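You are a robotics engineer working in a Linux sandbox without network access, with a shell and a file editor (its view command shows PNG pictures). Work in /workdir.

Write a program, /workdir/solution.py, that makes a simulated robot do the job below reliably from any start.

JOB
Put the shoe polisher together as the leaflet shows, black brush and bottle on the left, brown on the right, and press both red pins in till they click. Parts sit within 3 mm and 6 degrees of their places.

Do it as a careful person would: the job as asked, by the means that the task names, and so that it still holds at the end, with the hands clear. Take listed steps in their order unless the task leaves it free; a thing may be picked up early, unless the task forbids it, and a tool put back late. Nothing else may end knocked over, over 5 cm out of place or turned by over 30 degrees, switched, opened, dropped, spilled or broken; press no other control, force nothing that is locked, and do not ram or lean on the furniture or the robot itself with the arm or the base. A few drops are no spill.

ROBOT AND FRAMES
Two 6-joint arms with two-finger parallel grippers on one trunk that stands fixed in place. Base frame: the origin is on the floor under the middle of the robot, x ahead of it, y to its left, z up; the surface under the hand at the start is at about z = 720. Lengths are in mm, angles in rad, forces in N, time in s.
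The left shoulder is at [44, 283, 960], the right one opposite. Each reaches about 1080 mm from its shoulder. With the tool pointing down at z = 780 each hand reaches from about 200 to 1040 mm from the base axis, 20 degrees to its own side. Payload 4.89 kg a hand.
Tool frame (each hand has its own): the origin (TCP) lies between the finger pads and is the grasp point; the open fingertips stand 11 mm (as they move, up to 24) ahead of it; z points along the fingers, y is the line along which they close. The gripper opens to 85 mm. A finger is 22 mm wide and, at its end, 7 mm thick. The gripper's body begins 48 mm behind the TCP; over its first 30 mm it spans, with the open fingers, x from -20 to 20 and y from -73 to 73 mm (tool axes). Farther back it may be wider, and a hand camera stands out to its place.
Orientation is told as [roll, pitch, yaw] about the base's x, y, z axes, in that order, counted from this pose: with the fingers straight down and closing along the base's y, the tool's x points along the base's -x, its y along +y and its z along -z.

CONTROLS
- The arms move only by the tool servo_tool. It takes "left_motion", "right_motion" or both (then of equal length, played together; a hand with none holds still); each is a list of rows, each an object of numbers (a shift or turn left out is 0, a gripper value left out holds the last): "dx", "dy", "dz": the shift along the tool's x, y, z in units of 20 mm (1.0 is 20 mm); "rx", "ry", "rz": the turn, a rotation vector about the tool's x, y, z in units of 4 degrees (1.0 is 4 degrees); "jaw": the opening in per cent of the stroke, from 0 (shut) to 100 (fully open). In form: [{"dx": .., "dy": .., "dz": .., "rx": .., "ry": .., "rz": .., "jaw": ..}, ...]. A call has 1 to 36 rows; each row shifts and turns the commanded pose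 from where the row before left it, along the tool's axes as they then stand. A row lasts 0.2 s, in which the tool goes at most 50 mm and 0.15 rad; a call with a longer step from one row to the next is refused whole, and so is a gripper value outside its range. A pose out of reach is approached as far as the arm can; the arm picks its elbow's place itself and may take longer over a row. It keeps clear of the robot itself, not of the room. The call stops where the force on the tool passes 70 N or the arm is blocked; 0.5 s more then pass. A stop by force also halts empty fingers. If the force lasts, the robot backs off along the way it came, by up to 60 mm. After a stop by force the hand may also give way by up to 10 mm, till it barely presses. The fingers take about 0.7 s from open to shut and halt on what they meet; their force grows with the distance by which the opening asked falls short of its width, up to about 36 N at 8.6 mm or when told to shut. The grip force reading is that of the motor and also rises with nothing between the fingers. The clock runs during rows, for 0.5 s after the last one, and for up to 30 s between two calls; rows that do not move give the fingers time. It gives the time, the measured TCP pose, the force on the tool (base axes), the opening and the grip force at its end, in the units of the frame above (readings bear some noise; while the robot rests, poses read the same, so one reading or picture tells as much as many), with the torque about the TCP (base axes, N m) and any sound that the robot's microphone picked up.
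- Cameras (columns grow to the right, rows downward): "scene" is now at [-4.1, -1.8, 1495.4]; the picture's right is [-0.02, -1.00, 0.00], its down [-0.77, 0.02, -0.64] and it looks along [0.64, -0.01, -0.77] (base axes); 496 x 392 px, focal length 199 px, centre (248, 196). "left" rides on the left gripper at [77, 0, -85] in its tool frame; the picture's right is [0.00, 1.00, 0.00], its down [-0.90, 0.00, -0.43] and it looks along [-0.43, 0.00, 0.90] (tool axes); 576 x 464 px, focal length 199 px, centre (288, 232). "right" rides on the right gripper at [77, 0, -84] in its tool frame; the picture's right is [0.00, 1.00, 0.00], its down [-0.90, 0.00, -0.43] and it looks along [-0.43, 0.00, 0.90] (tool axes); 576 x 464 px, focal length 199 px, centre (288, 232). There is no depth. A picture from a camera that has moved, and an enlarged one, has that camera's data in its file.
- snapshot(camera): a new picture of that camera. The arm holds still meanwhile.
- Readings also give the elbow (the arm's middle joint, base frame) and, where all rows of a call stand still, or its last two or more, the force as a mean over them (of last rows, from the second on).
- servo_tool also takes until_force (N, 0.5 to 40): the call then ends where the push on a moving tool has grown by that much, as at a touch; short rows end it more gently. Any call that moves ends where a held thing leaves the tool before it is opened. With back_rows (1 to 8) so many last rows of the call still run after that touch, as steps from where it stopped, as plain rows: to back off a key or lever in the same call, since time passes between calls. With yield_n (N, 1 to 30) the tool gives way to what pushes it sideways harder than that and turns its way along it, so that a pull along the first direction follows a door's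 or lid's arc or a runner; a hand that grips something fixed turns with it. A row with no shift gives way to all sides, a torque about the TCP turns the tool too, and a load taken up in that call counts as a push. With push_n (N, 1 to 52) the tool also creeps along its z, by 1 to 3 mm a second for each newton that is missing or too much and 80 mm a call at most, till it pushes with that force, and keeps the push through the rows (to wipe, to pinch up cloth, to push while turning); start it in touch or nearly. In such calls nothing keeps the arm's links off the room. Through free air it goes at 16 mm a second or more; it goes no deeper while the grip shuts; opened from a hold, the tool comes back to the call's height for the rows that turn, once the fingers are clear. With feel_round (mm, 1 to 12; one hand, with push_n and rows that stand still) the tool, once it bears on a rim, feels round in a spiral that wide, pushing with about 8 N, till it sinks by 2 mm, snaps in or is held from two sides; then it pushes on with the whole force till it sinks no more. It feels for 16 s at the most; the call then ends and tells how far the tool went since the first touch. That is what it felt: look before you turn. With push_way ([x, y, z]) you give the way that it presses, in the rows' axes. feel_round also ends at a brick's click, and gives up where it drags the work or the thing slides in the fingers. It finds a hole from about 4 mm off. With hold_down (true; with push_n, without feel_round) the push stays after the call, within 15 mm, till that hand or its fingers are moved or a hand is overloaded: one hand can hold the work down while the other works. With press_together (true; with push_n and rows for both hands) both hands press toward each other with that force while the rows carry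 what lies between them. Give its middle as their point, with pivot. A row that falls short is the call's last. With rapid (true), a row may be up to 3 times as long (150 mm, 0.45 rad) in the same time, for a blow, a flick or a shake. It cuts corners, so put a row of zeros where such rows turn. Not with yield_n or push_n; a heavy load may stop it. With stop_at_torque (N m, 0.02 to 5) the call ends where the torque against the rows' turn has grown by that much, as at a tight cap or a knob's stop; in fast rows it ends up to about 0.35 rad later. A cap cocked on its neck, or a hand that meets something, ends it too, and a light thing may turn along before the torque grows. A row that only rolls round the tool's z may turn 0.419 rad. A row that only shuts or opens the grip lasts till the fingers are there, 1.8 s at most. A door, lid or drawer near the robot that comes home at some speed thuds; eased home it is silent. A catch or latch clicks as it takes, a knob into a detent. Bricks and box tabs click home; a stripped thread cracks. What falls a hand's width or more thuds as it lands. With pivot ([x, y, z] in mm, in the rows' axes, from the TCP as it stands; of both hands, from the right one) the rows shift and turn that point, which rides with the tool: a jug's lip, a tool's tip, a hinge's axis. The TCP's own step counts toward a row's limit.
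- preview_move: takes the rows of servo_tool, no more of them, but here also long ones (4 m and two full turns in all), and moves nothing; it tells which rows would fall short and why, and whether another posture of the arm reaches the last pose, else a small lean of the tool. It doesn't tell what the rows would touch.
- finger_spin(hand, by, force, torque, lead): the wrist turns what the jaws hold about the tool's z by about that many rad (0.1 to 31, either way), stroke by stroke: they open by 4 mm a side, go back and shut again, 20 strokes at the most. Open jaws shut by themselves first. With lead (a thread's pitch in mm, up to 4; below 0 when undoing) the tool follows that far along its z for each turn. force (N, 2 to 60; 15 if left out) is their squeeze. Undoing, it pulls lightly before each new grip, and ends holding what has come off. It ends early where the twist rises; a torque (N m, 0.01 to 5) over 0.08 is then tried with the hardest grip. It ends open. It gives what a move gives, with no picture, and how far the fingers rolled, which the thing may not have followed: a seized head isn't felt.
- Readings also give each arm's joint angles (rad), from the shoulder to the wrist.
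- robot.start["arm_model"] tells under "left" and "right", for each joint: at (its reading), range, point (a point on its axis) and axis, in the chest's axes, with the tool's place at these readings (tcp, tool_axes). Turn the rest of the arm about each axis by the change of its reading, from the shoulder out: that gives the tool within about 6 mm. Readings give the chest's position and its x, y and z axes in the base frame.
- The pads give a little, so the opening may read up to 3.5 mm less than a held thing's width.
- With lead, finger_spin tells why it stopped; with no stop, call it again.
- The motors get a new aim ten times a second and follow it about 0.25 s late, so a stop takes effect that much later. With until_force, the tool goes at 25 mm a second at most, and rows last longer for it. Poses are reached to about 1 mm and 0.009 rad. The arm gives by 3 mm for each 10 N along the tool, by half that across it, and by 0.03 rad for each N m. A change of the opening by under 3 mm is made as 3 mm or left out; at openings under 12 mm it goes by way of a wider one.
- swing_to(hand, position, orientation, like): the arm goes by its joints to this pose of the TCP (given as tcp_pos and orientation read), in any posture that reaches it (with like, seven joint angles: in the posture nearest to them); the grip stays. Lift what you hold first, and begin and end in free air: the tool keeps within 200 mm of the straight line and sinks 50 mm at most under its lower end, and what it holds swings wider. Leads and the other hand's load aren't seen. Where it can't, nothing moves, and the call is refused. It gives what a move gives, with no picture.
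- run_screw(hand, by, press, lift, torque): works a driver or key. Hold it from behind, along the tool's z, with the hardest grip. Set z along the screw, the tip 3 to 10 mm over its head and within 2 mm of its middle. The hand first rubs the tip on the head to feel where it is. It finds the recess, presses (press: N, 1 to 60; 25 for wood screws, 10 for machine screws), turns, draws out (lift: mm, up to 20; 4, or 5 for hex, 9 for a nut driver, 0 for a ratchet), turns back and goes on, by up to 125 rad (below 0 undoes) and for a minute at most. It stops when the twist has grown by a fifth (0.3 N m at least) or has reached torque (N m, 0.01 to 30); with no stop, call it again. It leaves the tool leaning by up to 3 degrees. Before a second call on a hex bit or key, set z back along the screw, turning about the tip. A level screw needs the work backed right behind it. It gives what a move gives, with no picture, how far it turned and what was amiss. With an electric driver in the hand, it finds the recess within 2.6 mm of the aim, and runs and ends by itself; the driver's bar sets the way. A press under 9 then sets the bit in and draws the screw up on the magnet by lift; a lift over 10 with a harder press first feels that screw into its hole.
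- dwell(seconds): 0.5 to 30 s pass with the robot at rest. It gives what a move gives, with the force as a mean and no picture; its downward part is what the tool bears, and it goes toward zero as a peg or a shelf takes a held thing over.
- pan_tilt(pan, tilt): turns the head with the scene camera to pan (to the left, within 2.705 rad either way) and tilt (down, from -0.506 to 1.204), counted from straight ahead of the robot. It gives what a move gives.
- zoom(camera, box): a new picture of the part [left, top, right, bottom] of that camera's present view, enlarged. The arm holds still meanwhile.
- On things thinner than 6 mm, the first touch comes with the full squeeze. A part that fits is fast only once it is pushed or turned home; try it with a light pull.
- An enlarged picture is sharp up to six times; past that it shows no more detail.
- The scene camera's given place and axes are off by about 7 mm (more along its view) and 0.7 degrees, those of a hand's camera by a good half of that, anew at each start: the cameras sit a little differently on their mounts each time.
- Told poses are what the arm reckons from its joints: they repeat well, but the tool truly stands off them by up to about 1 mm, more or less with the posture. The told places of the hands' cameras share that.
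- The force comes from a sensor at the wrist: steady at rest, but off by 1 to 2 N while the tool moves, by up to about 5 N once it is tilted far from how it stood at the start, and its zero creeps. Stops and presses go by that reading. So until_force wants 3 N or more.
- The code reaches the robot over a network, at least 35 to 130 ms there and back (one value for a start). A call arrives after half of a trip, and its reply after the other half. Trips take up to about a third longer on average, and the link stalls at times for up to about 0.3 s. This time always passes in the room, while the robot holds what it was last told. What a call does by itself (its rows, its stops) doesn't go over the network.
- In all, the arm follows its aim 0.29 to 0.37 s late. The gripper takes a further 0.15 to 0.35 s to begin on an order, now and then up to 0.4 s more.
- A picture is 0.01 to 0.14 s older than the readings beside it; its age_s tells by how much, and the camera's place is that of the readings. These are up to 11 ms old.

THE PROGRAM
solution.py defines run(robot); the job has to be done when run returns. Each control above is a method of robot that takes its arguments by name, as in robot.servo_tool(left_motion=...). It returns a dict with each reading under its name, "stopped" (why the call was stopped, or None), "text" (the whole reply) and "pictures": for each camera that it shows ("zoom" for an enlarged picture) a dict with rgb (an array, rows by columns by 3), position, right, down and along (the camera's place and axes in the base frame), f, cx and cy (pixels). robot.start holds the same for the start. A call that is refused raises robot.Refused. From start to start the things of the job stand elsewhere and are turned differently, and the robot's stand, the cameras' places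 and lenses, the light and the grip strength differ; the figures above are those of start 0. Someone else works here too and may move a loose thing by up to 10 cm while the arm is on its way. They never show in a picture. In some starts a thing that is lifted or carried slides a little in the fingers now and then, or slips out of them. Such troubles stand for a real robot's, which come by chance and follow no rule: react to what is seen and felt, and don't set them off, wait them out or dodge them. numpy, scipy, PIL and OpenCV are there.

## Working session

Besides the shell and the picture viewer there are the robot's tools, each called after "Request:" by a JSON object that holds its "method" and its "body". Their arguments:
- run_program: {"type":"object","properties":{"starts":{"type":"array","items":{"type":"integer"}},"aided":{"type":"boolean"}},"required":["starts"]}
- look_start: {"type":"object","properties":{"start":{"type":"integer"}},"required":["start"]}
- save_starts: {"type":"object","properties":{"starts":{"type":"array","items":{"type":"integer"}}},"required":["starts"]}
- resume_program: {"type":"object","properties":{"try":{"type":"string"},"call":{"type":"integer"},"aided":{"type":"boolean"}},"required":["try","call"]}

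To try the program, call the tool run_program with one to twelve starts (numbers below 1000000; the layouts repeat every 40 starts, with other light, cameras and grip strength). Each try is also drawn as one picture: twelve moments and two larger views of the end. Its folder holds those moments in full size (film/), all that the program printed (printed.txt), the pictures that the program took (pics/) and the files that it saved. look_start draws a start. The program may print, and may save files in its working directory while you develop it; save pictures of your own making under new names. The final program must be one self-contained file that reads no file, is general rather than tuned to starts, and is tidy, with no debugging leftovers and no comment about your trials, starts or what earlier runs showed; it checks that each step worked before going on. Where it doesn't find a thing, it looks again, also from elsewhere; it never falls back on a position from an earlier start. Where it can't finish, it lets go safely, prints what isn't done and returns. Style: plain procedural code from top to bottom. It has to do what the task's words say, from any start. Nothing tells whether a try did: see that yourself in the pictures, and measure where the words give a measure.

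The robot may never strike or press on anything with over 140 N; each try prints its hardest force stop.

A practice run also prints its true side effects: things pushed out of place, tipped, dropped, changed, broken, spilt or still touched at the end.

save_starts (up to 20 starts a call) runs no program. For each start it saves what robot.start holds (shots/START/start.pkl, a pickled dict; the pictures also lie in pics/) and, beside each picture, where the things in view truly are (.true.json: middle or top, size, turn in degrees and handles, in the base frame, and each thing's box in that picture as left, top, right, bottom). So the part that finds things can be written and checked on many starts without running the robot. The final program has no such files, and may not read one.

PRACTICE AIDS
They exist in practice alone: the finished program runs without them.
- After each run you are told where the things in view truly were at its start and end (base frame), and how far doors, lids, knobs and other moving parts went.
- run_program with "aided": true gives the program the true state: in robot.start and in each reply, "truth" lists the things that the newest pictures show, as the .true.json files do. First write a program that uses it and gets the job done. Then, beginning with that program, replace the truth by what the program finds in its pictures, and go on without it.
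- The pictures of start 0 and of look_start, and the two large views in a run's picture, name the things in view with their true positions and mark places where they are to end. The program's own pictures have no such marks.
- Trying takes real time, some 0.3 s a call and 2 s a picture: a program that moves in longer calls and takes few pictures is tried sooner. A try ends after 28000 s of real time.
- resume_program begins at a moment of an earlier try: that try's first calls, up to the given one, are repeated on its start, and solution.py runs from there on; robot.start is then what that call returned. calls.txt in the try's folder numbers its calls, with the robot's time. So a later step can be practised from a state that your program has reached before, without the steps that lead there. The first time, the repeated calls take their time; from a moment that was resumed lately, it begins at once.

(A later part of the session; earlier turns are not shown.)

Request:
{"method": "run_program", "body": {"starts": [128,129,130,131,132,133,134,135], "aided": true}}

```text
start 128: the program ran to its end; ended at 1152 s after 574 calls; force stops 0; side effects: none; picture: runs/040_start128/film.png
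truly, at the start (base frame, mm): metal flange middle [685.0, 170.0, 747.0], turned 0.0 degrees; black brush wheel middle [795.0, 215.0, 772.0], turned 0.0 degrees; yellow spacer middle [686.0, 271.0, 742.0], turned 180.0 degrees; felt buff middle [795.0, 282.0, 771.0], turned -1.0 degrees; metal flange middle [685.0, 220.0, 747.0], turned 0.0 degrees; green splash guard middle [599.0, 257.0, 736.0], turned 117.0 degrees; black cream bottle middle [520.0, 13.0, 766.0], turned 133.0 degrees; metal flange middle [685.0, -410.0, 747.0], turned 0.0 degrees; brown brush wheel middle [795.0, -455.0, 772.0], turned 0.0 degrees; yellow spacer middle [685.0, -510.0, 742.0], turned -180.0 degrees; felt buff middle [795.0, -522.0, 771.0], turned -1.0 degrees; metal flange middle [685.0, -460.0, 747.0], turned 0.0 degrees; green splash guard middle [827.0, -371.0, 731.0], turned 85.0 degrees; brown cream bottle middle [559.0, -410.0, 766.0], turned 84.0 degrees; red locking pin middle [550.0, 172.0, 736.0], turned -135.0 degrees; red locking pin middle [599.0, -556.0, 736.0], turned 98.0 degrees
truly, at the end (base frame, mm): metal flange middle [700.0, -42.0, 795.0], turned 180.0 degrees; black brush wheel middle [700.0, -23.0, 795.0], turned 180.0 degrees; yellow spacer middle [700.0, 0.0, 795.0], turned 180.0 degrees; felt buff middle [700.0, 19.0, 795.0], turned 180.0 degrees; metal flange middle [700.0, 34.0, 795.0], turned -180.0 degrees; green splash guard middle [736.0, -4.0, 803.0], turned -90.0 degrees; black cream bottle middle [700.0, -91.0, 844.0], turned 137.0 degrees; metal flange middle [700.0, -198.0, 795.0], turned 180.0 degrees; brown brush wheel middle [700.0, -217.0, 795.0], turned 180.0 degrees; yellow spacer middle [700.0, -240.0, 795.0], turned 0.0 degrees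; felt buff middle [700.0, -259.0, 795.0], turned 0.0 degrees; metal flange middle [700.0, -274.0, 795.0], turned 180.0 degrees; green splash guard middle [736.0, -236.0, 803.0], turned -90.0 degrees; brown cream bottle middle [701.0, -148.0, 844.0], turned 87.0 degrees; red locking pin middle [700.0, 47.0, 799.0], turned 134.0 degrees; red locking pin middle [700.0, -286.0, 799.0], turned -44.0 degrees

start 129: the program ran to its end; ended at 1110 s after 551 calls; force stops 0; side effects: none; picture: runs/040_start129/film.png
truly, at the start (base frame, mm): metal flange middle [735.0, 320.0, 747.0], turned 0.0 degrees; black brush wheel middle [845.0, 365.0, 772.0], turned 0.0 degrees; yellow spacer middle [735.0, 420.0, 742.0], turned 180.0 degrees; felt buff middle [845.0, 432.0, 771.0], turned 1.0 degrees; metal flange middle [735.0, 370.0, 747.0], turned 0.0 degrees; green splash guard middle [905.0, 238.0, 731.0], turned 87.0 degrees; black cream bottle middle [636.0, 245.0, 766.0], turned -173.0 degrees; metal flange middle [735.0, -260.0, 747.0], turned 0.0 degrees; brown brush wheel middle [845.0, -305.0, 772.0], turned 0.0 degrees; yellow spacer middle [735.0, -360.0, 742.0], turned 180.0 degrees; felt buff middle [845.0, -372.0, 771.0], turned 1.0 degrees; metal flange middle [735.0, -310.0, 747.0], turned 0.0 degrees; green splash guard middle [869.0, -213.0, 789.0], turned -90.0 degrees; brown cream bottle middle [654.0, -190.0, 766.0], turned -175.0 degrees; red locking pin middle [640.0, 328.0, 736.0], turned 93.0 degrees; red locking pin middle [649.0, -352.0, 736.0], turned -8.0 degrees
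truly, at the end (base frame, mm): metal flange middle [750.0, 108.0, 795.0], turned 0.0 degrees; black brush wheel middle [750.0, 127.0, 795.0], turned 0.0 degrees; yellow spacer middle [750.0, 150.0, 795.0], turned 180.0 degrees; felt buff middle [750.0, 169.0, 795.0], turned 180.0 degrees; metal flange middle [750.0, 184.0, 795.0], turned 180.0 degrees; green splash guard middle [786.0, 145.0, 803.0], turned -90.0 degrees; black cream bottle middle [751.0, 59.0, 844.0], turned -180.0 degrees; metal flange middle [750.0, -48.0, 795.0], turned 0.0 degrees; brown brush wheel middle [750.0, -67.0, 795.0], turned 180.0 degrees; yellow spacer middle [750.0, -90.0, 795.0], turned 180.0 degrees; felt buff middle [750.0, -109.0, 795.0], turned 180.0 degrees; metal flange middle [750.0, -124.0, 795.0], turned 0.0 degrees; green splash guard middle [786.0, -87.0, 803.0], turned -90.0 degrees; brown cream bottle middle [750.0, 1.0, 844.0], turned -170.0 degrees; red locking pin middle [750.0, 196.0, 799.0], turned 69.0 degrees; red locking pin middle [750.0, -137.0, 799.0], turned -103.0 degrees

start 130: the program ran to its end; ended at 1450 s after 677 calls; force stops 0; side effects: none; picture: runs/040_start130/film.png
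truly, at the start (base frame, mm): metal flange middle [685.0, 370.0, 747.0], turned 0.0 degrees; black brush wheel middle [795.0, 415.0, 772.0], turned 1.0 degrees; yellow spacer middle [685.0, 470.0, 742.0], turned 180.0 degrees; felt buff middle [795.0, 482.0, 771.0], turned 1.0 degrees; metal flange middle [685.0, 420.0, 747.0], turned 0.0 degrees; green splash guard middle [841.0, 351.0, 731.0], turned 110.0 degrees; black cream bottle middle [649.0, 328.0, 766.0], turned 168.0 degrees; metal flange middle [685.0, -210.0, 747.0], turned 0.0 degrees; brown brush wheel middle [795.0, -255.0, 772.0], turned -6.0 degrees; yellow spacer middle [685.0, -310.0, 742.0], turned 180.0 degrees; felt buff middle [795.0, -322.0, 771.0], turned 1.0 degrees; metal flange middle [685.0, -260.0, 747.0], turned 0.0 degrees; green splash guard middle [762.0, -174.0, 736.0], turned 0.0 degrees; brown cream bottle middle [663.0, -163.0, 766.0], turned -8.0 degrees; red locking pin middle [550.0, 447.0, 736.0], turned -10.0 degrees; red locking pin middle [574.0, -289.0, 736.0], turned -1.0 degrees
truly, at the end (base frame, mm): metal flange middle [700.0, 158.0, 795.0], turned 180.0 degrees; black brush wheel middle [700.0, 177.0, 795.0], turned 0.0 degrees; yellow spacer middle [700.0, 200.0, 795.0], turned 0.0 degrees; felt buff middle [700.0, 219.0, 795.0], turned 0.0 degrees; metal flange middle [700.0, 234.0, 795.0], turned 0.0 degrees; green splash guard middle [736.0, 196.0, 803.0], turned -90.0 degrees; black cream bottle middle [701.0, 108.0, 844.0], turned 155.0 degrees; metal flange middle [700.0, -74.0, 795.0], turned 0.0 degrees; brown brush wheel middle [700.0, -17.0, 795.0], turned 0.0 degrees; yellow spacer middle [700.0, -40.0, 795.0], turned -180.0 degrees; felt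 buff middle [700.0, -59.0, 795.0], turned 0.0 degrees; metal flange middle [700.0, 2.0, 795.0], turned 180.0 degrees; green splash guard middle [736.0, -36.0, 803.0], turned -90.0 degrees; brown cream bottle middle [701.0, 51.0, 844.0], turned 0.0 degrees; red locking pin middle [700.0, 246.0, 799.0], turned 104.0 degrees; red locking pin middle [700.0, -87.0, 799.0], turned -77.0 degrees
The spacer slipped out of the fingers.
The guard slipped out of the fingers.

start 131: the program ran to its end; ended at 1322 s after 617 calls; force stops 0; side effects: none; picture: runs/040_start131/film.png
truly, at the start (base frame, mm): metal flange middle [735.0, 370.0, 747.0], turned 0.0 degrees; black brush wheel middle [845.0, 415.0, 772.0], turned 0.0 degrees; yellow spacer middle [735.0, 470.0, 742.0], turned 180.0 degrees; felt buff middle [845.0, 482.0, 771.0], turned 2.0 degrees; metal flange middle [735.0, 420.0, 747.0], turned 0.0 degrees; green splash guard middle [913.0, 276.0, 731.0], turned 107.0 degrees; black cream bottle middle [591.0, 313.0, 766.0], turned -58.0 degrees; metal flange middle [735.0, -210.0, 747.0], turned 0.0 degrees; brown brush wheel middle [845.0, -255.0, 772.0], turned 0.0 degrees; yellow spacer middle [735.0, -310.0, 742.0], turned 180.0 degrees; felt buff middle [845.0, -322.0, 771.0], turned 2.0 degrees; metal flange middle [735.0, -261.0, 747.0], turned -1.0 degrees; green splash guard middle [770.0, -193.0, 741.0], turned 14.0 degrees; brown cream bottle middle [619.0, -234.0, 766.0], turned -175.0 degrees; red locking pin middle [677.0, 350.0, 736.0], turned 16.0 degrees; red locking pin middle [635.0, -357.0, 736.0], turned -86.0 degrees
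truly, at the end (base frame, mm): metal flange middle [750.0, 158.0, 795.0], turned 0.0 degrees; black brush wheel middle [750.0, 177.0, 795.0], turned 180.0 degrees; yellow spacer middle [750.0, 200.0, 795.0], turned 180.0 degrees; felt buff middle [750.0, 219.0, 795.0], turned 180.0 degrees; metal flange middle [750.0, 234.0, 795.0], turned 180.0 degrees; green splash guard middle [786.0, 196.0, 803.0], turned -90.0 degrees; black cream bottle middle [750.0, 109.0, 844.0], turned -52.0 degrees; metal flange middle [750.0, 2.0, 795.0], turned 180.0 degrees; brown brush wheel middle [750.0, -17.0, 795.0], turned 180.0 degrees; yellow spacer middle [750.0, -40.0, 795.0], turned 180.0 degrees; felt buff middle [750.0, -59.0, 795.0], turned 180.0 degrees; metal flange middle [750.0, -74.0, 795.0], turned 0.0 degrees; green splash guard middle [786.0, -36.0, 803.0], turned -90.0 degrees; brown cream bottle middle [751.0, 51.0, 844.0], turned 179.0 degrees; red locking pin middle [750.0, 246.0, 799.0], turned 75.0 degrees; red locking pin middle [750.0, -87.0, 799.0], turned -75.0 degrees
The buff slipped out of the fingers.

start 132: the program ran to its end; ended at 1204 s after 570 calls; force stops 0; side effects: none; picture: runs/040_start132/film.png
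truly, at the start (base frame, mm): metal flange middle [585.0, 220.0, 747.0], turned 0.0 degrees; black brush wheel middle [695.0, 265.0, 772.0], turned 0.0 degrees; yellow spacer middle [585.0, 320.0, 742.0], turned 180.0 degrees; felt buff middle [695.0, 332.0, 771.0], turned 1.0 degrees; metal flange middle [585.0, 270.0, 747.0], turned 0.0 degrees; green splash guard middle [831.0, 9.0, 752.0], turned 90.0 degrees; black cream bottle middle [536.0, 175.0, 766.0], turned 27.0 degrees; metal flange middle [585.0, -360.0, 747.0], turned 0.0 degrees; brown brush wheel middle [695.0, -405.0, 772.0], turned 0.0 degrees; yellow spacer middle [585.0, -460.0, 742.0], turned 180.0 degrees; felt buff middle [695.0, -472.0, 771.0], turned 1.0 degrees; metal flange middle [585.0, -410.0, 747.0], turned 0.0 degrees; green splash guard middle [783.0, -283.0, 734.0], turned 29.0 degrees; brown cream bottle middle [473.0, -313.0, 766.0], turned -34.0 degrees; red locking pin middle [554.0, 354.0, 736.0], turned -6.0 degrees; red locking pin middle [547.0, -342.0, 736.0], turned 29.0 degrees
truly, at the end (base frame, mm): metal flange middle [600.0, 8.0, 795.0], turned 0.0 degrees; black brush wheel middle [600.0, 27.0, 795.0], turned 180.0 degrees; yellow spacer middle [600.0, 50.0, 795.0], turned 180.0 degrees; felt buff middle [600.0, 69.0, 795.0], turned 180.0 degrees; metal flange middle [600.0, 84.0, 795.0], turned 180.0 degrees; green splash guard middle [636.0, 46.0, 803.0], turned -90.0 degrees; black cream bottle middle [601.0, -41.0, 844.0], turned 29.0 degrees; metal flange middle [600.0, -148.0, 795.0], turned 180.0 degrees; brown brush wheel middle [600.0, -167.0, 795.0], turned 180.0 degrees; yellow spacer middle [600.0, -190.0, 795.0], turned 0.0 degrees; felt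 buff middle [600.0, -209.0, 795.0], turned 0.0 degrees; metal flange middle [600.0, -224.0, 795.0], turned 0.0 degrees; green splash guard middle [636.0, -186.0, 803.0], turned -90.0 degrees; brown cream bottle middle [600.0, -99.0, 844.0], turned -29.0 degrees; red locking pin middle [600.0, 96.0, 799.0], turned 119.0 degrees; red locking pin middle [600.0, -237.0, 799.0], turned -104.0 degrees

start 133: the program ran to its end; ended at 1282 s after 610 calls; force stops 0; side effects: none; picture: runs/040_start133/film.png
truly, at the start (base frame, mm): metal flange middle [585.0, 170.0, 747.0], turned 0.0 degrees; black brush wheel middle [695.0, 215.0, 772.0], turned 0.0 degrees; yellow spacer middle [585.0, 270.0, 742.0], turned 180.0 degrees; felt buff middle [695.0, 282.0, 771.0], turned 1.0 degrees; metal flange middle [585.0, 220.0, 747.0], turned 0.0 degrees; green splash guard middle [741.0, 73.0, 732.0], turned -83.0 degrees; black cream bottle middle [431.0, 115.0, 766.0], turned -147.0 degrees; metal flange middle [585.0, -410.0, 747.0], turned 0.0 degrees; brown brush wheel middle [695.0, -455.0, 772.0], turned 0.0 degrees; yellow spacer middle [585.0, -510.0, 742.0], turned 180.0 degrees; felt buff middle [695.0, -522.0, 771.0], turned 1.0 degrees; metal flange middle [585.0, -460.0, 747.0], turned 0.0 degrees; green splash guard middle [719.0, -363.0, 789.0], turned -90.0 degrees; brown cream bottle middle [459.0, -274.0, 766.0], turned 4.0 degrees; red locking pin middle [469.0, 203.0, 736.0], turned 56.0 degrees; red locking pin middle [462.0, -466.0, 736.0], turned 38.0 degrees
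truly, at the end (base frame, mm): metal flange middle [600.0, -42.0, 795.0], turned 0.0 degrees; black brush wheel middle [600.0, -23.0, 795.0], turned -180.0 degrees; yellow spacer middle [600.0, 0.0, 795.0], turned -180.0 degrees; felt buff middle [600.0, 19.0, 795.0], turned -180.0 degrees; metal flange middle [600.0, 34.0, 795.0], turned -180.0 degrees; green splash guard middle [636.0, -4.0, 803.0], turned -90.0 degrees; black cream bottle middle [600.0, -91.0, 844.0], turned -149.0 degrees; metal flange middle [600.0, -198.0, 795.0], turned -180.0 degrees; brown brush wheel middle [600.0, -217.0, 795.0], turned 180.0 degrees; yellow spacer middle [600.0, -240.0, 795.0], turned 0.0 degrees; felt buff middle [600.0, -259.0, 795.0], turned -180.0 degrees; metal flange middle [600.0, -274.0, 795.0], turned 0.0 degrees; green splash guard middle [636.0, -236.0, 803.0], turned -90.0 degrees; brown cream bottle middle [601.0, -149.0, 844.0], turned -1.0 degrees; red locking pin middle [600.0, 46.0, 799.0], turned 91.0 degrees; red locking pin middle [600.0, -287.0, 799.0], turned -134.0 degrees
The pin slipped out of the fingers.

start 134: the program ran to its end; ended at 1276 s after 617 calls; force stops 0; side effects: none; picture: runs/040_start134/film.png
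truly, at the start (base frame, mm): metal flange middle [785.0, 370.0, 747.0], turned 0.0 degrees; black brush wheel middle [895.0, 415.0, 772.0], turned 0.0 degrees; yellow spacer middle [785.0, 470.0, 742.0], turned 180.0 degrees; felt buff middle [895.0, 482.0, 771.0], turned 2.0 degrees; metal flange middle [785.0, 420.0, 747.0], turned 0.0 degrees; green splash guard middle [651.0, 100.0, 736.0], turned 27.0 degrees; black cream bottle middle [755.0, 303.0, 766.0], turned 85.0 degrees; metal flange middle [785.0, -210.0, 747.0], turned 0.0 degrees; brown brush wheel middle [895.0, -255.0, 772.0], turned 0.0 degrees; yellow spacer middle [785.0, -310.0, 742.0], turned 180.0 degrees; felt buff middle [895.0, -322.0, 771.0], turned 2.0 degrees; metal flange middle [785.0, -260.0, 747.0], turned 0.0 degrees; green splash guard middle [953.0, -127.0, 745.0], turned 9.0 degrees; brown cream bottle middle [740.0, -174.0, 766.0], turned -93.0 degrees; red locking pin middle [729.0, 378.0, 736.0], turned -136.0 degrees; red locking pin middle [683.0, -251.0, 736.0], turned 149.0 degrees
truly, at the end (base frame, mm): metal flange middle [800.0, 158.0, 795.0], turned 180.0 degrees; black brush wheel middle [800.0, 177.0, 795.0], turned 0.0 degrees; yellow spacer middle [800.0, 200.0, 795.0], turned 180.0 degrees; felt buff middle [800.0, 219.0, 795.0], turned 180.0 degrees; metal flange middle [800.0, 234.0, 795.0], turned 180.0 degrees; green splash guard middle [836.0, 196.0, 803.0], turned -90.0 degrees; black cream bottle middle [800.0, 108.0, 844.0], turned 89.0 degrees; metal flange middle [800.0, 2.0, 795.0], turned 180.0 degrees; brown brush wheel middle [800.0, -17.0, 795.0], turned 180.0 degrees; yellow spacer middle [800.0, -40.0, 795.0], turned 180.0 degrees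; felt buff middle [800.0, -59.0, 795.0], turned 180.0 degrees; metal flange middle [800.0, -74.0, 795.0], turned 0.0 degrees; green splash guard middle [836.0, -36.0, 803.0], turned -90.0 degrees; brown cream bottle middle [801.0, 51.0, 844.0], turned -90.0 degrees; red locking pin middle [800.0, 246.0, 799.0], turned 160.0 degrees; red locking pin middle [800.0, -87.0, 799.0], turned -106.0 degrees

start 135: the program ran to its end; ended at 1280 s after 633 calls; force stops 0; side effects: none; picture: runs/040_start135/film.png
truly, at the start (base frame, mm): metal flange middle [685.0, 320.0, 747.0], turned 0.0 degrees; black brush wheel middle [795.0, 365.0, 772.0], turned 0.0 degrees; yellow spacer middle [685.0, 420.0, 742.0], turned 180.0 degrees; felt buff middle [795.0, 432.0, 771.0], turned 1.0 degrees; metal flange middle [685.0, 370.0, 747.0], turned 0.0 degrees; green splash guard middle [886.0, 94.0, 731.0], turned 151.0 degrees; black cream bottle middle [535.0, 261.0, 766.0], turned 87.0 degrees; metal flange middle [685.0, -260.0, 747.0], turned 0.0 degrees; brown brush wheel middle [795.0, -305.0, 772.0], turned 0.0 degrees; yellow spacer middle [685.0, -360.0, 742.0], turned 180.0 degrees; felt buff middle [795.0, -372.0, 771.0], turned 1.0 degrees; metal flange middle [685.0, -310.0, 747.0], turned 0.0 degrees; green splash guard middle [684.0, -161.0, 774.0], turned -178.0 degrees; brown cream bottle middle [557.0, -222.0, 766.0], turned -131.0 degrees; red locking pin middle [544.0, 304.0, 736.0], turned -65.0 degrees; red locking pin middle [649.0, -345.0, 736.0], turned -48.0 degrees
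truly, at the end (base frame, mm): metal flange middle [700.0, 108.0, 795.0], turned 0.0 degrees; black brush wheel middle [700.0, 127.0, 795.0], turned 180.0 degrees; yellow spacer middle [700.0, 150.0, 795.0], turned 0.0 degrees; felt buff middle [700.0, 169.0, 795.0], turned 180.0 degrees; metal flange middle [700.0, 184.0, 795.0], turned 180.0 degrees; green splash guard middle [736.0, 146.0, 803.0], turned -90.0 degrees; black cream bottle middle [701.0, 59.0, 844.0], turned 87.0 degrees; metal flange middle [700.0, -48.0, 795.0], turned 0.0 degrees; brown brush wheel middle [700.0, -67.0, 795.0], turned 0.0 degrees; yellow spacer middle [700.0, -90.0, 795.0], turned 0.0 degrees; felt buff middle [700.0, -109.0, 795.0], turned 0.0 degrees; metal flange middle [700.0, -124.0, 795.0], turned 180.0 degrees; green splash guard middle [736.0, -86.0, 803.0], turned -90.0 degrees; brown cream bottle middle [700.0, 2.0, 844.0], turned -139.0 degrees; red locking pin middle [700.0, 196.0, 799.0], turned 104.0 degrees; red locking pin middle [700.0, -137.0, 799.0], turned -75.0 degrees
The flange slipped out of the fingers.
```

```bash
cd /workdir && cat build.sh && ls && diff -rq src v/src_ctx9b; ./build.sh && wc solution.py && awk 'length>120' solution.py | head; python3 dev/lint.py
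```

```text
#!/bin/bash
# ./build.sh [dev]
cd /workdir; cat src/*.py | sed -e :a -e '/^\n*$/{$d;N;ba' -e '}' > solution.py
[ "$1" = dev ] && cat dev/wrap.py >> solution.py
[ -n "$2" ] && cat "$2" >> solution.py
python3 -c "import ast;ast.parse(open('solution.py').read())"; wc -l solution.py
build.sh
dev
mont.py
pics
runs
shots
solution.py
src
start0
v
2147 solution.py
  2147  13395 104206 solution.py
unused top ['run']
dups []
```

```bash
cd /workdir && sed -n 1,520p solution.py
```

```text
"""Assembles the shoe polisher in the leaflet's order.

Both hand cameras are calibrated on the polisher. Every part is found by fitting
its shape to pictures, gripped in a way that is checked against a model of the
table, measured again in the fingers, fitted by feel and checked in its place.
Lengths are in mm, angles in rad unless a name says degrees.
"""
from functools import lru_cache
from itertools import product

import cv2
import numpy as np
from scipy.spatial import ConvexHull
from scipy.spatial.distance import cdist
from scipy.spatial.transform import Rotation

HANDS = ('left', 'right')
SIDE = {'left': 1, 'right': -1}
X, Y, Z = np.eye(3)
DOWN = np.diag([-1.0, 1.0, -1.0])

state = {}


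# ---------------------------------------------------------------- geometry

def vec(*values):
    return np.array(values, float)


def unit(v):
    return v / np.maximum(np.linalg.norm(v, axis=-1, keepdims=True), 1e-9)


def turn(axis, degrees):
    return Rotation.from_rotvec(np.radians(degrees) * np.asarray(axis, float)).as_matrix()


def exp(rotvec):
    return Rotation.from_rotvec(rotvec).as_matrix()


def log(matrix):
    return Rotation.from_matrix(matrix).as_rotvec()


def swing(a, b):
    """The shortest rotation that takes direction a to direction b."""
    axis = np.cross(a, b)
    if np.linalg.norm(axis) < 1e-6:
        return np.eye(3) if a @ b > 0 else turn(unit(np.cross(a, vec(0.3, 0.5, 0.8))), 180)
    return exp(unit(axis) * np.arctan2(np.linalg.norm(axis), a @ b))


def frame(position=(0, 0, 0), axes=np.eye(3)):
    pose = np.eye(4)
    pose[:3, :3], pose[:3, 3] = axes, position
    return pose


def inv(pose):
    return frame(-pose[:3, :3].T @ pose[:3, 3], pose[:3, :3].T)


def apply(pose, points):
    return np.asarray(points, float) @ pose[:3, :3].T + pose[:3, 3]


def shifted(pose, shift):
    return frame(pose[:3, 3] + shift, pose[:3, :3])


def close(first, second, length, angle):
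    """Whether two poses differ by less than a length and an angle."""
    change = inv(first) @ second
    return np.linalg.norm(change[:3, 3]) < length and np.linalg.norm(log(change[:3, :3])) < angle


def apart(first, second):
    """The distance of two poses as seen from above."""
    return np.linalg.norm(first[:2, 3] - second[:2, 3])


def without(things, *left_out):
    return [thing for thing in things if not any(thing is other for other in left_out)]


def degrees_between(a, b):
    return np.degrees(np.arccos(np.clip(unit(a) @ unit(b), -1, 1)))


# ---------------------------------------------------------------- shapes

# Ranges of log(red / green), log(blue / green) and log(brightness) in a picture that is balanced on the mat.
COLOURS = {
    'green': ((-3, -0.2), (-1, -0.03), (-4, 2)),
    'red': ((0.75, 4), (-0.6, 0.3), (-2, 2)),
    'yellow': ((-0.05, 0.45), (-4, -0.55), (-1.2, 2)),
    'black': ((-0.3, 0.2), (-0.3, 0.2), (-5, -0.75)),
    'grey': ((-0.12, 0.12), (-0.15, 0.09), (-2.5, 0.1)),
    'brown': ((0.32, 0.8), (-0.9, -0.15), (-3, 0.1)),
    'white': ((-0.11, 0.12), (-0.27, 0.03), (-0.5, 2)),
    'wood': ((0.01, 0.24), (-0.42, -0.1), (-1.3, 2)),
    'blue': ((-2, -0.2), (0.27, 2), (-3, 2)),
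    'metal': ((-0.12, 0.11), (-0.18, 0.1), (-0.6, 2)),
}
MAT_COLOUR = vec(95, 115, 135)
# Marks for how well a shape fits the pictures.
FAIR, SURE = 0.5, 0.68
SLAB_ANGLES = np.radians(np.arange(0, 180, 15))
SLABS = np.vstack([np.c_[np.cos(SLAB_ANGLES), np.sin(SLAB_ANGLES), 0 * SLAB_ANGLES], Z])
SPOKES = np.array([turn(Z, angle) @ X + sign * Z for angle in range(15, 360, 30) for sign in (1, -1)])
ALONG_Y = turn(X, -90)


def block(centre, half, colour='black', radius=0.0, axes=np.eye(3)):
    """A box rounded about its z. One without height is only a line drawn on a face."""
    return {'pose': frame(centre, axes), 'half': vec(*half), 'radius': radius, 'colour': list(COLOURS).index(colour)}


def rod(low, high, radius, colour='black', base=np.eye(4)):
    return block(apply(base, Z * (low + high) / 2), (radius, radius, abs(high - low) / 2), colour, radius, base[:3, :3])


def outline(piece, spacing):
    """Points round a block's waist with their outward normals and the length that each stands for."""
    radius, core = piece['radius'], piece['half'][:2] - piece['radius']
    rows = []
    for quarter in range(4):
        normal = turn(Z, 90 * quarter)[:2, 0]
        ahead = vec(-normal[1], normal[0])
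        length = 2 * abs(core @ ahead)
        count = int(np.ceil(length / spacing - 0.3)) + (length > 1)
        rows += [[*(normal * (abs(core @ normal) + radius) + ahead * length * ((k + 0.5) / count - 0.5)),
                  *normal, length / count] for k in range(count)]
        count = int(np.ceil(1.57 * radius / spacing)) + 2 * (radius > 0)
        for k in range(count):
            spoke = turn(Z, 90 * (quarter + (k + 0.5) / count))[:2, 0]
            rows.append([*(core * (normal + ahead) + radius * spoke), *spoke, 1.57 * radius / count])
    rows = np.array(rows)
    return np.c_[rows[:, :2], 0 * rows[:, 0]], np.c_[rows[:, 2:4], 0 * rows[:, 0]], rows[:, 4]


def levels(half, spacing):
    count = int(np.ceil(2 * half / spacing))
    return (np.arange(count) + 0.5) * 2 * half / max(count, 1) - half


def block_edges(piece, spacing):
    """Rows of point, tangent and the normals of the two faces that meet there."""
    height = piece['half'][2]
    points, normals, _ = outline(piece, spacing if height else spacing / 2)
    up = np.tile(Z, (len(points), 1))
    tangents = np.cross(up, normals)
    if height == 0:
        return np.stack([points, tangents, up, up], 1)
    rows = [np.stack([points + sign * height * up, tangents, normals, sign * up], 1) for sign in (1, -1)]
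    radius, core = piece['radius'], piece['half'] - piece['radius']
    sweep = 10 if radius else 90
    for angle in np.arange(sweep / 2, 360, sweep):
        spoke, before, after = (turn(Z, angle + part * sweep)[:, 0] for part in (0, -0.5, 0.5))
        rows += [[[core * np.sign(spoke) + radius * spoke + Z * z, Z, before, after]] for z in levels(height, spacing)]
    return np.vstack(rows)


def block_skin(piece, spacing):
    """Surface points, their normals and the area that each stands for."""
    (points, normals, lengths), half = outline(piece, spacing), piece['half']
    heights = levels(half[2], spacing)
    rows = [np.c_[points + Z * z, normals, lengths * 2 * half[2] / len(heights)] for z in heights]
    face = np.array([[x, y, 0] for x in levels(half[0], spacing) for y in levels(half[1], spacing)])
    area = 4 * half[0] * half[1] / len(face)
    face = face[np.linalg.norm(np.maximum(abs(face[:, :2]) - half[:2] + piece['radius'], 0), axis=1) <= piece['radius']]
    rows += [np.c_[face + sign * half[2] * Z, np.tile([0, 0, sign, area], (len(face), 1))] for sign in (1, -1)]
    return np.vstack(rows)


def solids(blocks, pose=np.eye(4)):
    """Each block as the space between 13 pairs of planes."""
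    blocks = [piece for piece in blocks if piece['half'][2] > 0]
    places = np.array([pose @ piece['pose'] for piece in blocks])
    half = np.array([piece['half'] for piece in blocks])
    radius = np.array([[piece['radius']] for piece in blocks])
    axes = places[:, :3, :3].transpose(0, 2, 1)
    corners = (half - radius * (1, 1, 0))[:, None] * np.sign(SPOKES) + radius[:, None] * SPOKES * (1, 1, 0)
    return {'centre': places[:, :3, 3], 'normals': SLABS @ axes, 'support': (half - radius) @ abs(SLABS).T + radius,
            'corners': corners @ axes + places[:, None, :3, 3], 'size': np.linalg.norm(half, axis=1)}


def join(groups):
    return {key: np.concatenate([group[key] for group in groups]) for key in groups[0]}


def slab_distance(across):
    side, end = across[..., :-1].max(-1), across[..., -1]
    return np.where((side > 0) & (end > 0), np.hypot(side, end), np.maximum(side, end))


def distances(group, points):
    """How far each point is from each solid; below zero inside."""
    offsets = np.einsum('nkj,nj->nk', group['normals'], group['centre'])
    across = (points @ group['normals'].reshape(-1, 3).T).reshape(len(points), *offsets.shape) - offsets
    return slab_distance(abs(across) - group['support'])


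def distance(group, points):
    return distances(group, points).min(1)


def cloud(points):
    """Points in small bunches, for a quick test against solids."""
    bunches = [points]
    while len(bunches[0]) > 40:
        bunches = [half for bunch in bunches
                   for half in np.array_split(bunch[np.argsort(bunch[:, np.ptp(bunch, axis=0).argmax()])], 2)]
    bunches = np.array([np.resize(bunch, bunches[0].shape) for bunch in bunches])
    middles = (bunches.max(1) + bunches.min(1)) / 2
    return {'bunches': bunches, 'middles': middles, 'radii': np.linalg.norm(bunches - middles[:, None], axis=2).max(1)}


def clearance(group, points, pose, within):
    """The least distance of a cloud at a pose from the solids, but no more than `within`."""
    middles = apply(pose, points['middles'])
    near = (cdist(middles, group['centre']) - points['radii'][:, None]).min(0) < group['size'] + within
    group = {key: values[near] for key, values in group.items()}
    bunch, solid = np.nonzero(distances(group, middles) - points['radii'][:, None] < within)
    offsets = apply(pose, points['bunches'][bunch]) - group['centre'][solid, None]
    across = abs(offsets @ group['normals'][solid].transpose(0, 2, 1)) - group['support'][solid, None]
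    return float(slab_distance(across).min(initial=within))


def hidden(group, points, eye):
    """Which points lie behind a solid as seen from the eye."""
    rays, centres = points - eye, group['centre'] - eye
    closest = np.clip(rays @ centres.T / (rays ** 2).sum(1)[:, None], 0, 1)[..., None] * rays[:, None]
    ray, solid = np.nonzero(np.linalg.norm(closest - centres, axis=2) < group['size'])
    normals = group['normals'][solid]
    pace = np.einsum('nkj,nj->nk', normals, rays[ray])
    pace = np.where(abs(pace) < 1e-6, 1e-6, pace)
    middle, half = np.einsum('nkj,nj->nk', normals, centres[solid]) / pace, (group['support'][solid] - 0.4) / abs(pace)
    enter, leave = (middle - half).max(1), (middle + half).min(1)
    return np.bincount(ray, (leave > enter) & (enter < 1) & (enter > 0), len(points)) > 0


def shape(blocks, spacing, rests=(np.eye(3),), bevel=0.0, **facts):
    """What looking and planning need to know of a thing made of blocks; rests are the ways it can lie.

    It is told by the colours of its first `telltale` blocks, may stand turned by `sway` degrees either way,
    and counts as found from the mark `least` on. A fit from a good guess has a `lead` over the others.
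    """
    edges, skin = [], []
    for piece in blocks:
        others = [other for other in blocks if other is not piece and other['half'][2] > 0]
        axes, flat = piece['pose'][:3, :3], piece['half'][2] == 0
        rows = block_edges(piece, spacing) @ axes.T
        rows[:, 0] += piece['pose'][:3, 3]
        edges.append(rows[distance(solids(others), rows[:, 0]) > 1.1] if others and not flat else rows)
        if not flat:
            rows = block_skin(piece, spacing)
            rows = np.c_[apply(piece['pose'], rows[:, :3]), rows[:, 3:6] @ axes.T, rows[:, 6],
                         np.full(len(rows), piece['colour'])]
            skin.append(rows[distance(solids(others), rows[:, :3]) > 0.1] if others else rows)
    edges, skin = np.vstack(edges), np.vstack(skin)
    hull = np.vstack([edges[:, 0], skin[:, :3]])
    edges[:, 0] -= bevel * (edges[:, 2] + edges[:, 3]) * ((edges[:, 2] * edges[:, 3]).sum(1) < 0.5)[:, None]
    rng = np.random.default_rng(0)
    return {'telltale': 1, 'sway': 180, 'least': FAIR, 'lead': 0.04, **facts,
            'blocks': blocks, 'edges': edges, 'skin': skin,
            'hull': hull[ConvexHull(hull).vertices], 'cloud': cloud(hull),
            'few edges': rng.permutation(edges)[:250].astype(np.float32),
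            'few skin': rng.permutation(skin)[:170].astype(np.float32),
            'rests': [frame(-Z * (hull @ axes[2]).min(), axes) for axes in rests],
            'size': np.linalg.norm(hull, axis=1).max()}


# The polisher's own frame is the frame of the whole job: origin on the mat under its middle, y along the shaft.
SHAFT_HEIGHT, COLLAR, SHAFT_END = 66.0, 74.0, 179.5
PIN_HOLE, WELL, SOCKET = vec(0, 166.5, 71.8), vec(0, 29, 96.1), vec(62, 116, 30)
GUARD_MIDDLE = vec(-24, 0, 61)
MAT = block((-10, 0, -4.5), (180, 450, 4.5))
PLATE = block((0, 0, 6), (80, 175, 6), 'grey', 18)
TABLE = block((0, 0, -59), (1500, 1500, 50))


def ring_shape(radius, thickness, colour, spacing, foot, hub=0):
    half, faces = thickness / 2, [frame(axes=turn(X, angle)) for angle in (0, 180)]
    blocks = [rod(-half, half, radius, colour)] + [rod(-half - 0.2, half + 0.2, hub, 'wood')] * (hub > 0)
    blocks += [rod(half, half, circle, base=face) for face in faces for circle in (6.3, hub) if circle]
    return shape(blocks, spacing, (ALONG_Y, np.eye(3)), 0.25, kind='ring', radius=radius, thickness=thickness,
                 foot=foot, lead=0.25 if hub else 0.04)


def cradle(form, pose):
    """The wooden frame round the foot of a ring that stands on its rim, as a list of solids."""
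    if form['kind'] != 'ring' or abs(pose[2, 2]) > 0.5 or pose[2, 3] > form['radius'] + 5:
        return []
    ahead = unit(np.cross(pose[:3, 2], Z))
    return [solids([block((*pose[:2, 3], form['foot'][2]), form['foot'], axes=np.c_[ahead, np.cross(Z, ahead), Z])])]


def bottle_shape(colour):
    low, high = -23.5, 7.2
    body = [rod(-37, low, 17, colour), rod(low, high, 17, 'white'), rod(high, 16, 17, colour)]
    cap, label_edges = rod(16, 37.5, 10, colour), [rod(low, low, 17), rod(high, high, 17)]
    return shape([*body, cap, *label_edges], 7, (np.eye(3), ALONG_Y), 0.25, kind='bottle', telltale=2)


def guard_shape():
    bends = np.array([[0, 0, 18], [0, 0, 86], [-7.5, 0, 99], [-22, 0, 106], [-52.3, 0, 106]]) - GUARD_MIDDLE
    plates = [block((a + b) / 2, (1.8, 43.8, np.linalg.norm(b - a) / 2), 'green', axes=swing(Z, unit(b - a)))
              for a, b in zip(bends, bends[1:])]
    return shape(plates + [block(vec(0, 0, 9) - GUARD_MIDDLE, (4, 30, 9), 'green'),
                           block(vec(-38.3, 0, 114.6) - GUARD_MIDDLE, (7, 18, 7), 'green')], 10,
                 (turn(Y, -65), np.eye(3), turn(Y, 90), turn(X, 90), turn(X, -90)), kind='guard')


def polisher_shape():
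    blocks = [block((0, 0, 54), (55, 60, 42), 'green', 15), PLATE]
    for side in (1, -1):
        shaft = frame(Z * SHAFT_HEIGHT, turn(X, -90 * side))
        blocks += [rod(60, 63, 20, 'metal', shaft), rod(63, COLLAR, 13, 'metal', shaft),
                   rod(COLLAR, SHAFT_END - 3, 6, 'metal', shaft), rod(SHAFT_END, SHAFT_END, 3.3, base=shaft),
                   block(SOCKET * (1, side, 0) + Z * 21, (10.8, 36.8, 9), 'metal'),
                   block(SOCKET * (1, side, 1), (4.5, 30.5, 0)), rod(0, 0, 2.4, base=frame(PIN_HOLE * (1, side, 1))),
                   rod(0, 0, 17.5, base=frame(WELL * (1, side, 1))), rod(0, 0, 23, base=frame(WELL * (1, side, 1)))]
    return shape(blocks, 11, kind='polisher', sway=40, least=0.42)


def gripper_shape(opening):
    """The hand in its tool frame, as blocks."""
    tip, inner = fingertip(opening), opening / 2
    blocks = [block((0, 0, -75), (20, 42, 27)), rod(-250, -102, 39), block((82, 0, -101), (18, 15, 17)),
              block((45, 0, -108), (20, 15, 8)), block((-42, 0, -103), (13, 20, 19))]
    for side in (1, -1):
        blocks += [block((0, side * (inner + 3.5), tip - 18.75), (11, 3.5, 18.75)),
                   block((0, side * (inner + 10.2), tip - 22), (11, 3.3, 16)),
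                   block((0, side * (inner + 17), tip - 48), (15, 14, 10)),
                   block((0, side * (inner / 4 + 53), -62 - inner / 2), (12, 12, 12)),
                   block((0, side * (inner / 2 + 36), tip / 2 - 74), (19.5, 15 + inner / 8, tip / 2 + 16))]
    return blocks


def fingertip(opening):
    """How far the fingertips stand ahead of the TCP."""
    return np.sqrt(57.15 ** 2 - (opening / 2 - 5.2) ** 2) - 32.3


SHAPES = {
    'polisher': polisher_shape(),
    'flange': ring_shape(19, 8, 'metal', 5, (23, 11, 5)),
    'black brush': ring_shape(44.5, 30, 'black', 8, (35, 22, 5), 22),
    'brown brush': ring_shape(44.5, 30, 'brown', 8, (35, 22, 5), 22),
    'spacer': ring_shape(13, 16, 'yellow', 5, (17, 15, 3)),
    'buff': ring_shape(43, 22, 'white', 8, (34, 18, 4)),
    'pin': shape([rod(-8, 8, 7, 'red'), rod(-27.5, -8, 1.75, 'metal')], 3, (ALONG_Y, turn(X, 180)), 0.25, kind='pin'),
    'black bottle': bottle_shape('black'),
    'brown bottle': bottle_shape('brown'),
    'guard': guard_shape(),
    'post': shape([rod(-11, 11, 7.5, 'wood'), rod(11, 11, 2.4)], 4, kind='fixture'),
    'stand': shape([block((0, 0, 0), (10.5, 36.5, 8), 'wood'), block((0, 0, 8), (4.7, 30.7, 0))], 7, kind='fixture'),
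    'bowl': shape([rod(0, 25, 64, 'blue'), rod(-25, 0, 52, 'blue')], 14, kind='fixture', least=0.3),
    'nail brush': shape([block((0, 0, 12), (18, 50, 8), 'red', 5), block((0, 0, -8), (15, 46, 12))], 10,
                        kind='fixture'),
    'leaflet': shape([block((0, 0, 0), (152, 210, 1.5), 'white')], 24, (turn(Y, -60),), kind='fixture', sway=20),
}


# ---------------------------------------------------------------- arm

SHOULDER = vec(60, 420, 960)
WRIST_OFFSET, UPPER_ARM, FOREARM, WRIST_LINK, TOOL_LENGTH = 134, 425, 392, 100, 242
PAD_GIVE = 1.0


def posture(hand, pose):
    """The wrist's roll and the places of the arm's joints for a tool pose, or None if it is out of easy reach."""
    mirror, base = vec(1, SIDE[hand], 1), state['base'][hand]
    pose = base @ pose
    along, across = pose[:3, 2] * mirror, pose[:3, 0] * mirror
    wrist = pose[:3, 3] * mirror - TOOL_LENGTH * along
    offset = wrist - SHOULDER
    radius = np.hypot(offset[0], offset[1])
    if radius < 210 or wrist[0] < 190 or wrist[1] < -300:
        return None
    bearing = np.arctan2(offset[1], offset[0]) + np.arcsin(WRIST_OFFSET / radius)
    ahead, normal = vec(np.cos(bearing), np.sin(bearing), 0), vec(-np.sin(bearing), np.cos(bearing), 0)
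    if abs(along @ normal) > 0.9:
        return None
    link = unit((along @ ahead) * Z - along[2] * ahead)
    knuckle = wrist - WRIST_LINK * link + WRIST_OFFSET * normal
    out, up = (knuckle - SHOULDER) @ ahead, knuckle[2] - SHOULDER[2]
    span = np.hypot(out, up)
    roll = np.arctan2(np.linalg.det([link, across, along]), -link @ across)
    if not 230 < span < UPPER_ARM + FOREARM - 8 or out < 60 or abs(roll) > 2.97:
        return None
    lift = np.arctan2(up, out) + np.arccos((UPPER_ARM ** 2 + span ** 2 - FOREARM ** 2) / (2 * UPPER_ARM * span))
    elbow = SHOULDER + UPPER_ARM * (np.cos(lift) * ahead + np.sin(lift) * Z)
    joints = np.vstack([wrist, wrist - WRIST_LINK * link, np.linspace(knuckle, elbow, 5)]) * mirror
    return {'roll': roll, 'bearing': bearing, 'joints': apply(inv(base), joints)}


def tool(hand):
    """The measured pose of a tool."""
    reply = state['reply']
    axes = Rotation.from_euler('xyz', reply[hand + '_orientation']).as_matrix() @ DOWN
    return inv(state['base'][hand]) @ frame(reply[hand + '_tcp_pos'], axes)


def gap(hand):
    return state['reply'][hand + '_finger_gap']


def other_hand(hand):
    return HANDS[1 - HANDS.index(hand)]


def arm_solids(hand):
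    arm = posture(hand, tool(hand))
    links = [solids([block(joint, (55, 55, 55), radius=55) for joint in arm['joints']])] if arm else []
    return join([solids(gripper_shape(gap(hand)), tool(hand))] + links)


def between(hand, start, end, step=35.0):
    """Poses on the straight way from start to end; the wrist rolls the way its joint allows."""
    lean = [log(swing(-Z, pose[:3, 2])) for pose in (start, end)]
    upright = [exp(-tilt) @ pose[:3, :3] @ DOWN for tilt, pose in zip(lean, (start, end))]
    yaw = [np.arctan2(axes[1, 0], axes[0, 0]) for axes in upright]
    spin = (yaw[1] - yaw[0] + np.pi) % (2 * np.pi) - np.pi
    arms = [posture(hand, pose) for pose in (start, end)]
    if all(arms):
        wanted = SIDE[hand] * sum(sign * (arm['roll'] + arm['bearing']) for sign, arm in zip((-1, 1), arms))
        spin += 2 * np.pi * np.round((wanted - spin) / (2 * np.pi))
    shift = end[:3, 3] - start[:3, 3]
    angle = np.degrees(np.hypot(spin, np.linalg.norm(lean[1] - lean[0])))
    count = int(np.ceil(max(np.linalg.norm(shift) / step, angle / 7, 0.5)))
    return [frame(start[:3, 3] + t * shift,
                  exp(lean[0] + t * (lean[1] - lean[0])) @ exp(Z * (yaw[0] + t * spin)) @ DOWN)
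            for t in np.arange(1, count + 1) / count]


def play(hand, poses, opening=None, **options):
    """Runs the tool through closely spaced poses and keeps track of its commanded pose."""
    for first in range(0, len(poses), 36):
        rows, start = [], state['aim'][hand]
        aim = start
        for pose in poses[first:first + 36]:
            step = inv(aim) @ pose
            values = [*step[:3, 3] / 20, *np.degrees(log(step[:3, :3])) / 4]
            rows.append(dict(zip(('dx', 'dy', 'dz', 'rx', 'ry', 'rz'), (round(float(v), 5) for v in values))))
            aim = pose
        if opening is not None:
            rows[0]['jaw'] = float(np.clip(opening / 0.85, 0, 100))
        reply = state['reply'] = state['robot'].servo_tool(**{hand + '_motion': rows}, **options)
        state['heard'] += reply['text'].lower()
        if 'left the tool' in reply['text']:
            state['reply'] = state['robot'].dwell(seconds=1.0)
        now = tool(hand)
        if reply['stopped'] or 'push_n' in options:
            way = unit(aim[:3, 3] - start[:3, 3])
            on_line = shifted(start, way * (way @ (now[:3, 3] - start[:3, 3])))
            straight = 'push_n' not in options and np.allclose(on_line[:3, :3], now[:3, :3], atol=0.03)
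            state['aim'][hand] = on_line if straight and np.linalg.norm(on_line - now) < 2.5 else now
            return reply['stopped']
        if np.linalg.norm(reply[hand + '_contact_force']) < 4:
            miss, twist = now[:3, 3] - aim[:3, 3], log(now[:3, :3] @ aim[:3, :3].T)
            aim = frame(aim[:3, 3] + miss - np.clip(miss, -0.55, 0.55),
                        exp(twist - np.clip(twist, -0.005, 0.005)) @ aim[:3, :3])
        state['aim'][hand] = aim
    return None


def move(hand, *targets, step=35.0, opening=None, rest=0, **options):
    """Goes through the target poses in straight lines; returns why it stopped early, if it did."""
    poses = [state['aim'][hand]]
    for target in targets:
        poses += between(hand, poses[-1], target, step)
    return play(hand, poses[1:] + poses[-1:] * rest, opening, **options)


def set_jaw(hand, opening):
    play(hand, [state['aim'][hand]] * (3 + int(abs(opening - gap(hand)) / 22)), opening)


# ---------------------------------------------------------------- pictures

EDGE_BINS = 8
SLOPE_UNIT = 4000
MAT_SPOTS = np.array([(x, y, 0) for x in range(-170, 160, 15) for y in range(-435, 436, 15)])


def resized(image, scale):
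    return cv2.resize(image, None, fx=scale, fy=scale, interpolation=cv2.INTER_AREA)


def per_cent(maps):
    return np.array([np.rint(100 * layer).astype(np.int8) for layer in maps])


def learn_mat(camera, picture):
    """Notes from a wide view how a camera shows the mat in the present light."""
    view = optics(camera, picture)
    seen = apply(inv(viewpoint(view)), MAT_SPOTS)
    pixels = project(view, seen)
    columns, rows = pixels[in_picture(view, pixels) & (seen[:, 2] > 25)].T.astype(int)
    if len(rows) > len(MAT_SPOTS) / 4:
        shades = np.asarray(picture['rgb'], np.float32)[rows, columns]
        blueness = shades[:, 2] / (shades[:, 0] + 20)
        state['mat'][camera].append(np.median(shades[blueness >= np.median(blueness)], 0))


def mat_colour(camera, rgb):
    """The mat's colour in a picture, or its usual one where little of it shows."""
    usual = np.median(state['mat'][camera] or [MAT_COLOUR], 0)
    tint = np.log((rgb + 1) / usual)
    alike = (np.ptp(tint, axis=2) < 0.12) & (abs(tint[..., 1]) < 0.7)
    return np.median(rgb[alike], 0) if alike.mean() > 0.04 else usual


def likeness(camera, rgb):
    """For each colour, how well every pixel fits it, from -1 to 1."""
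```

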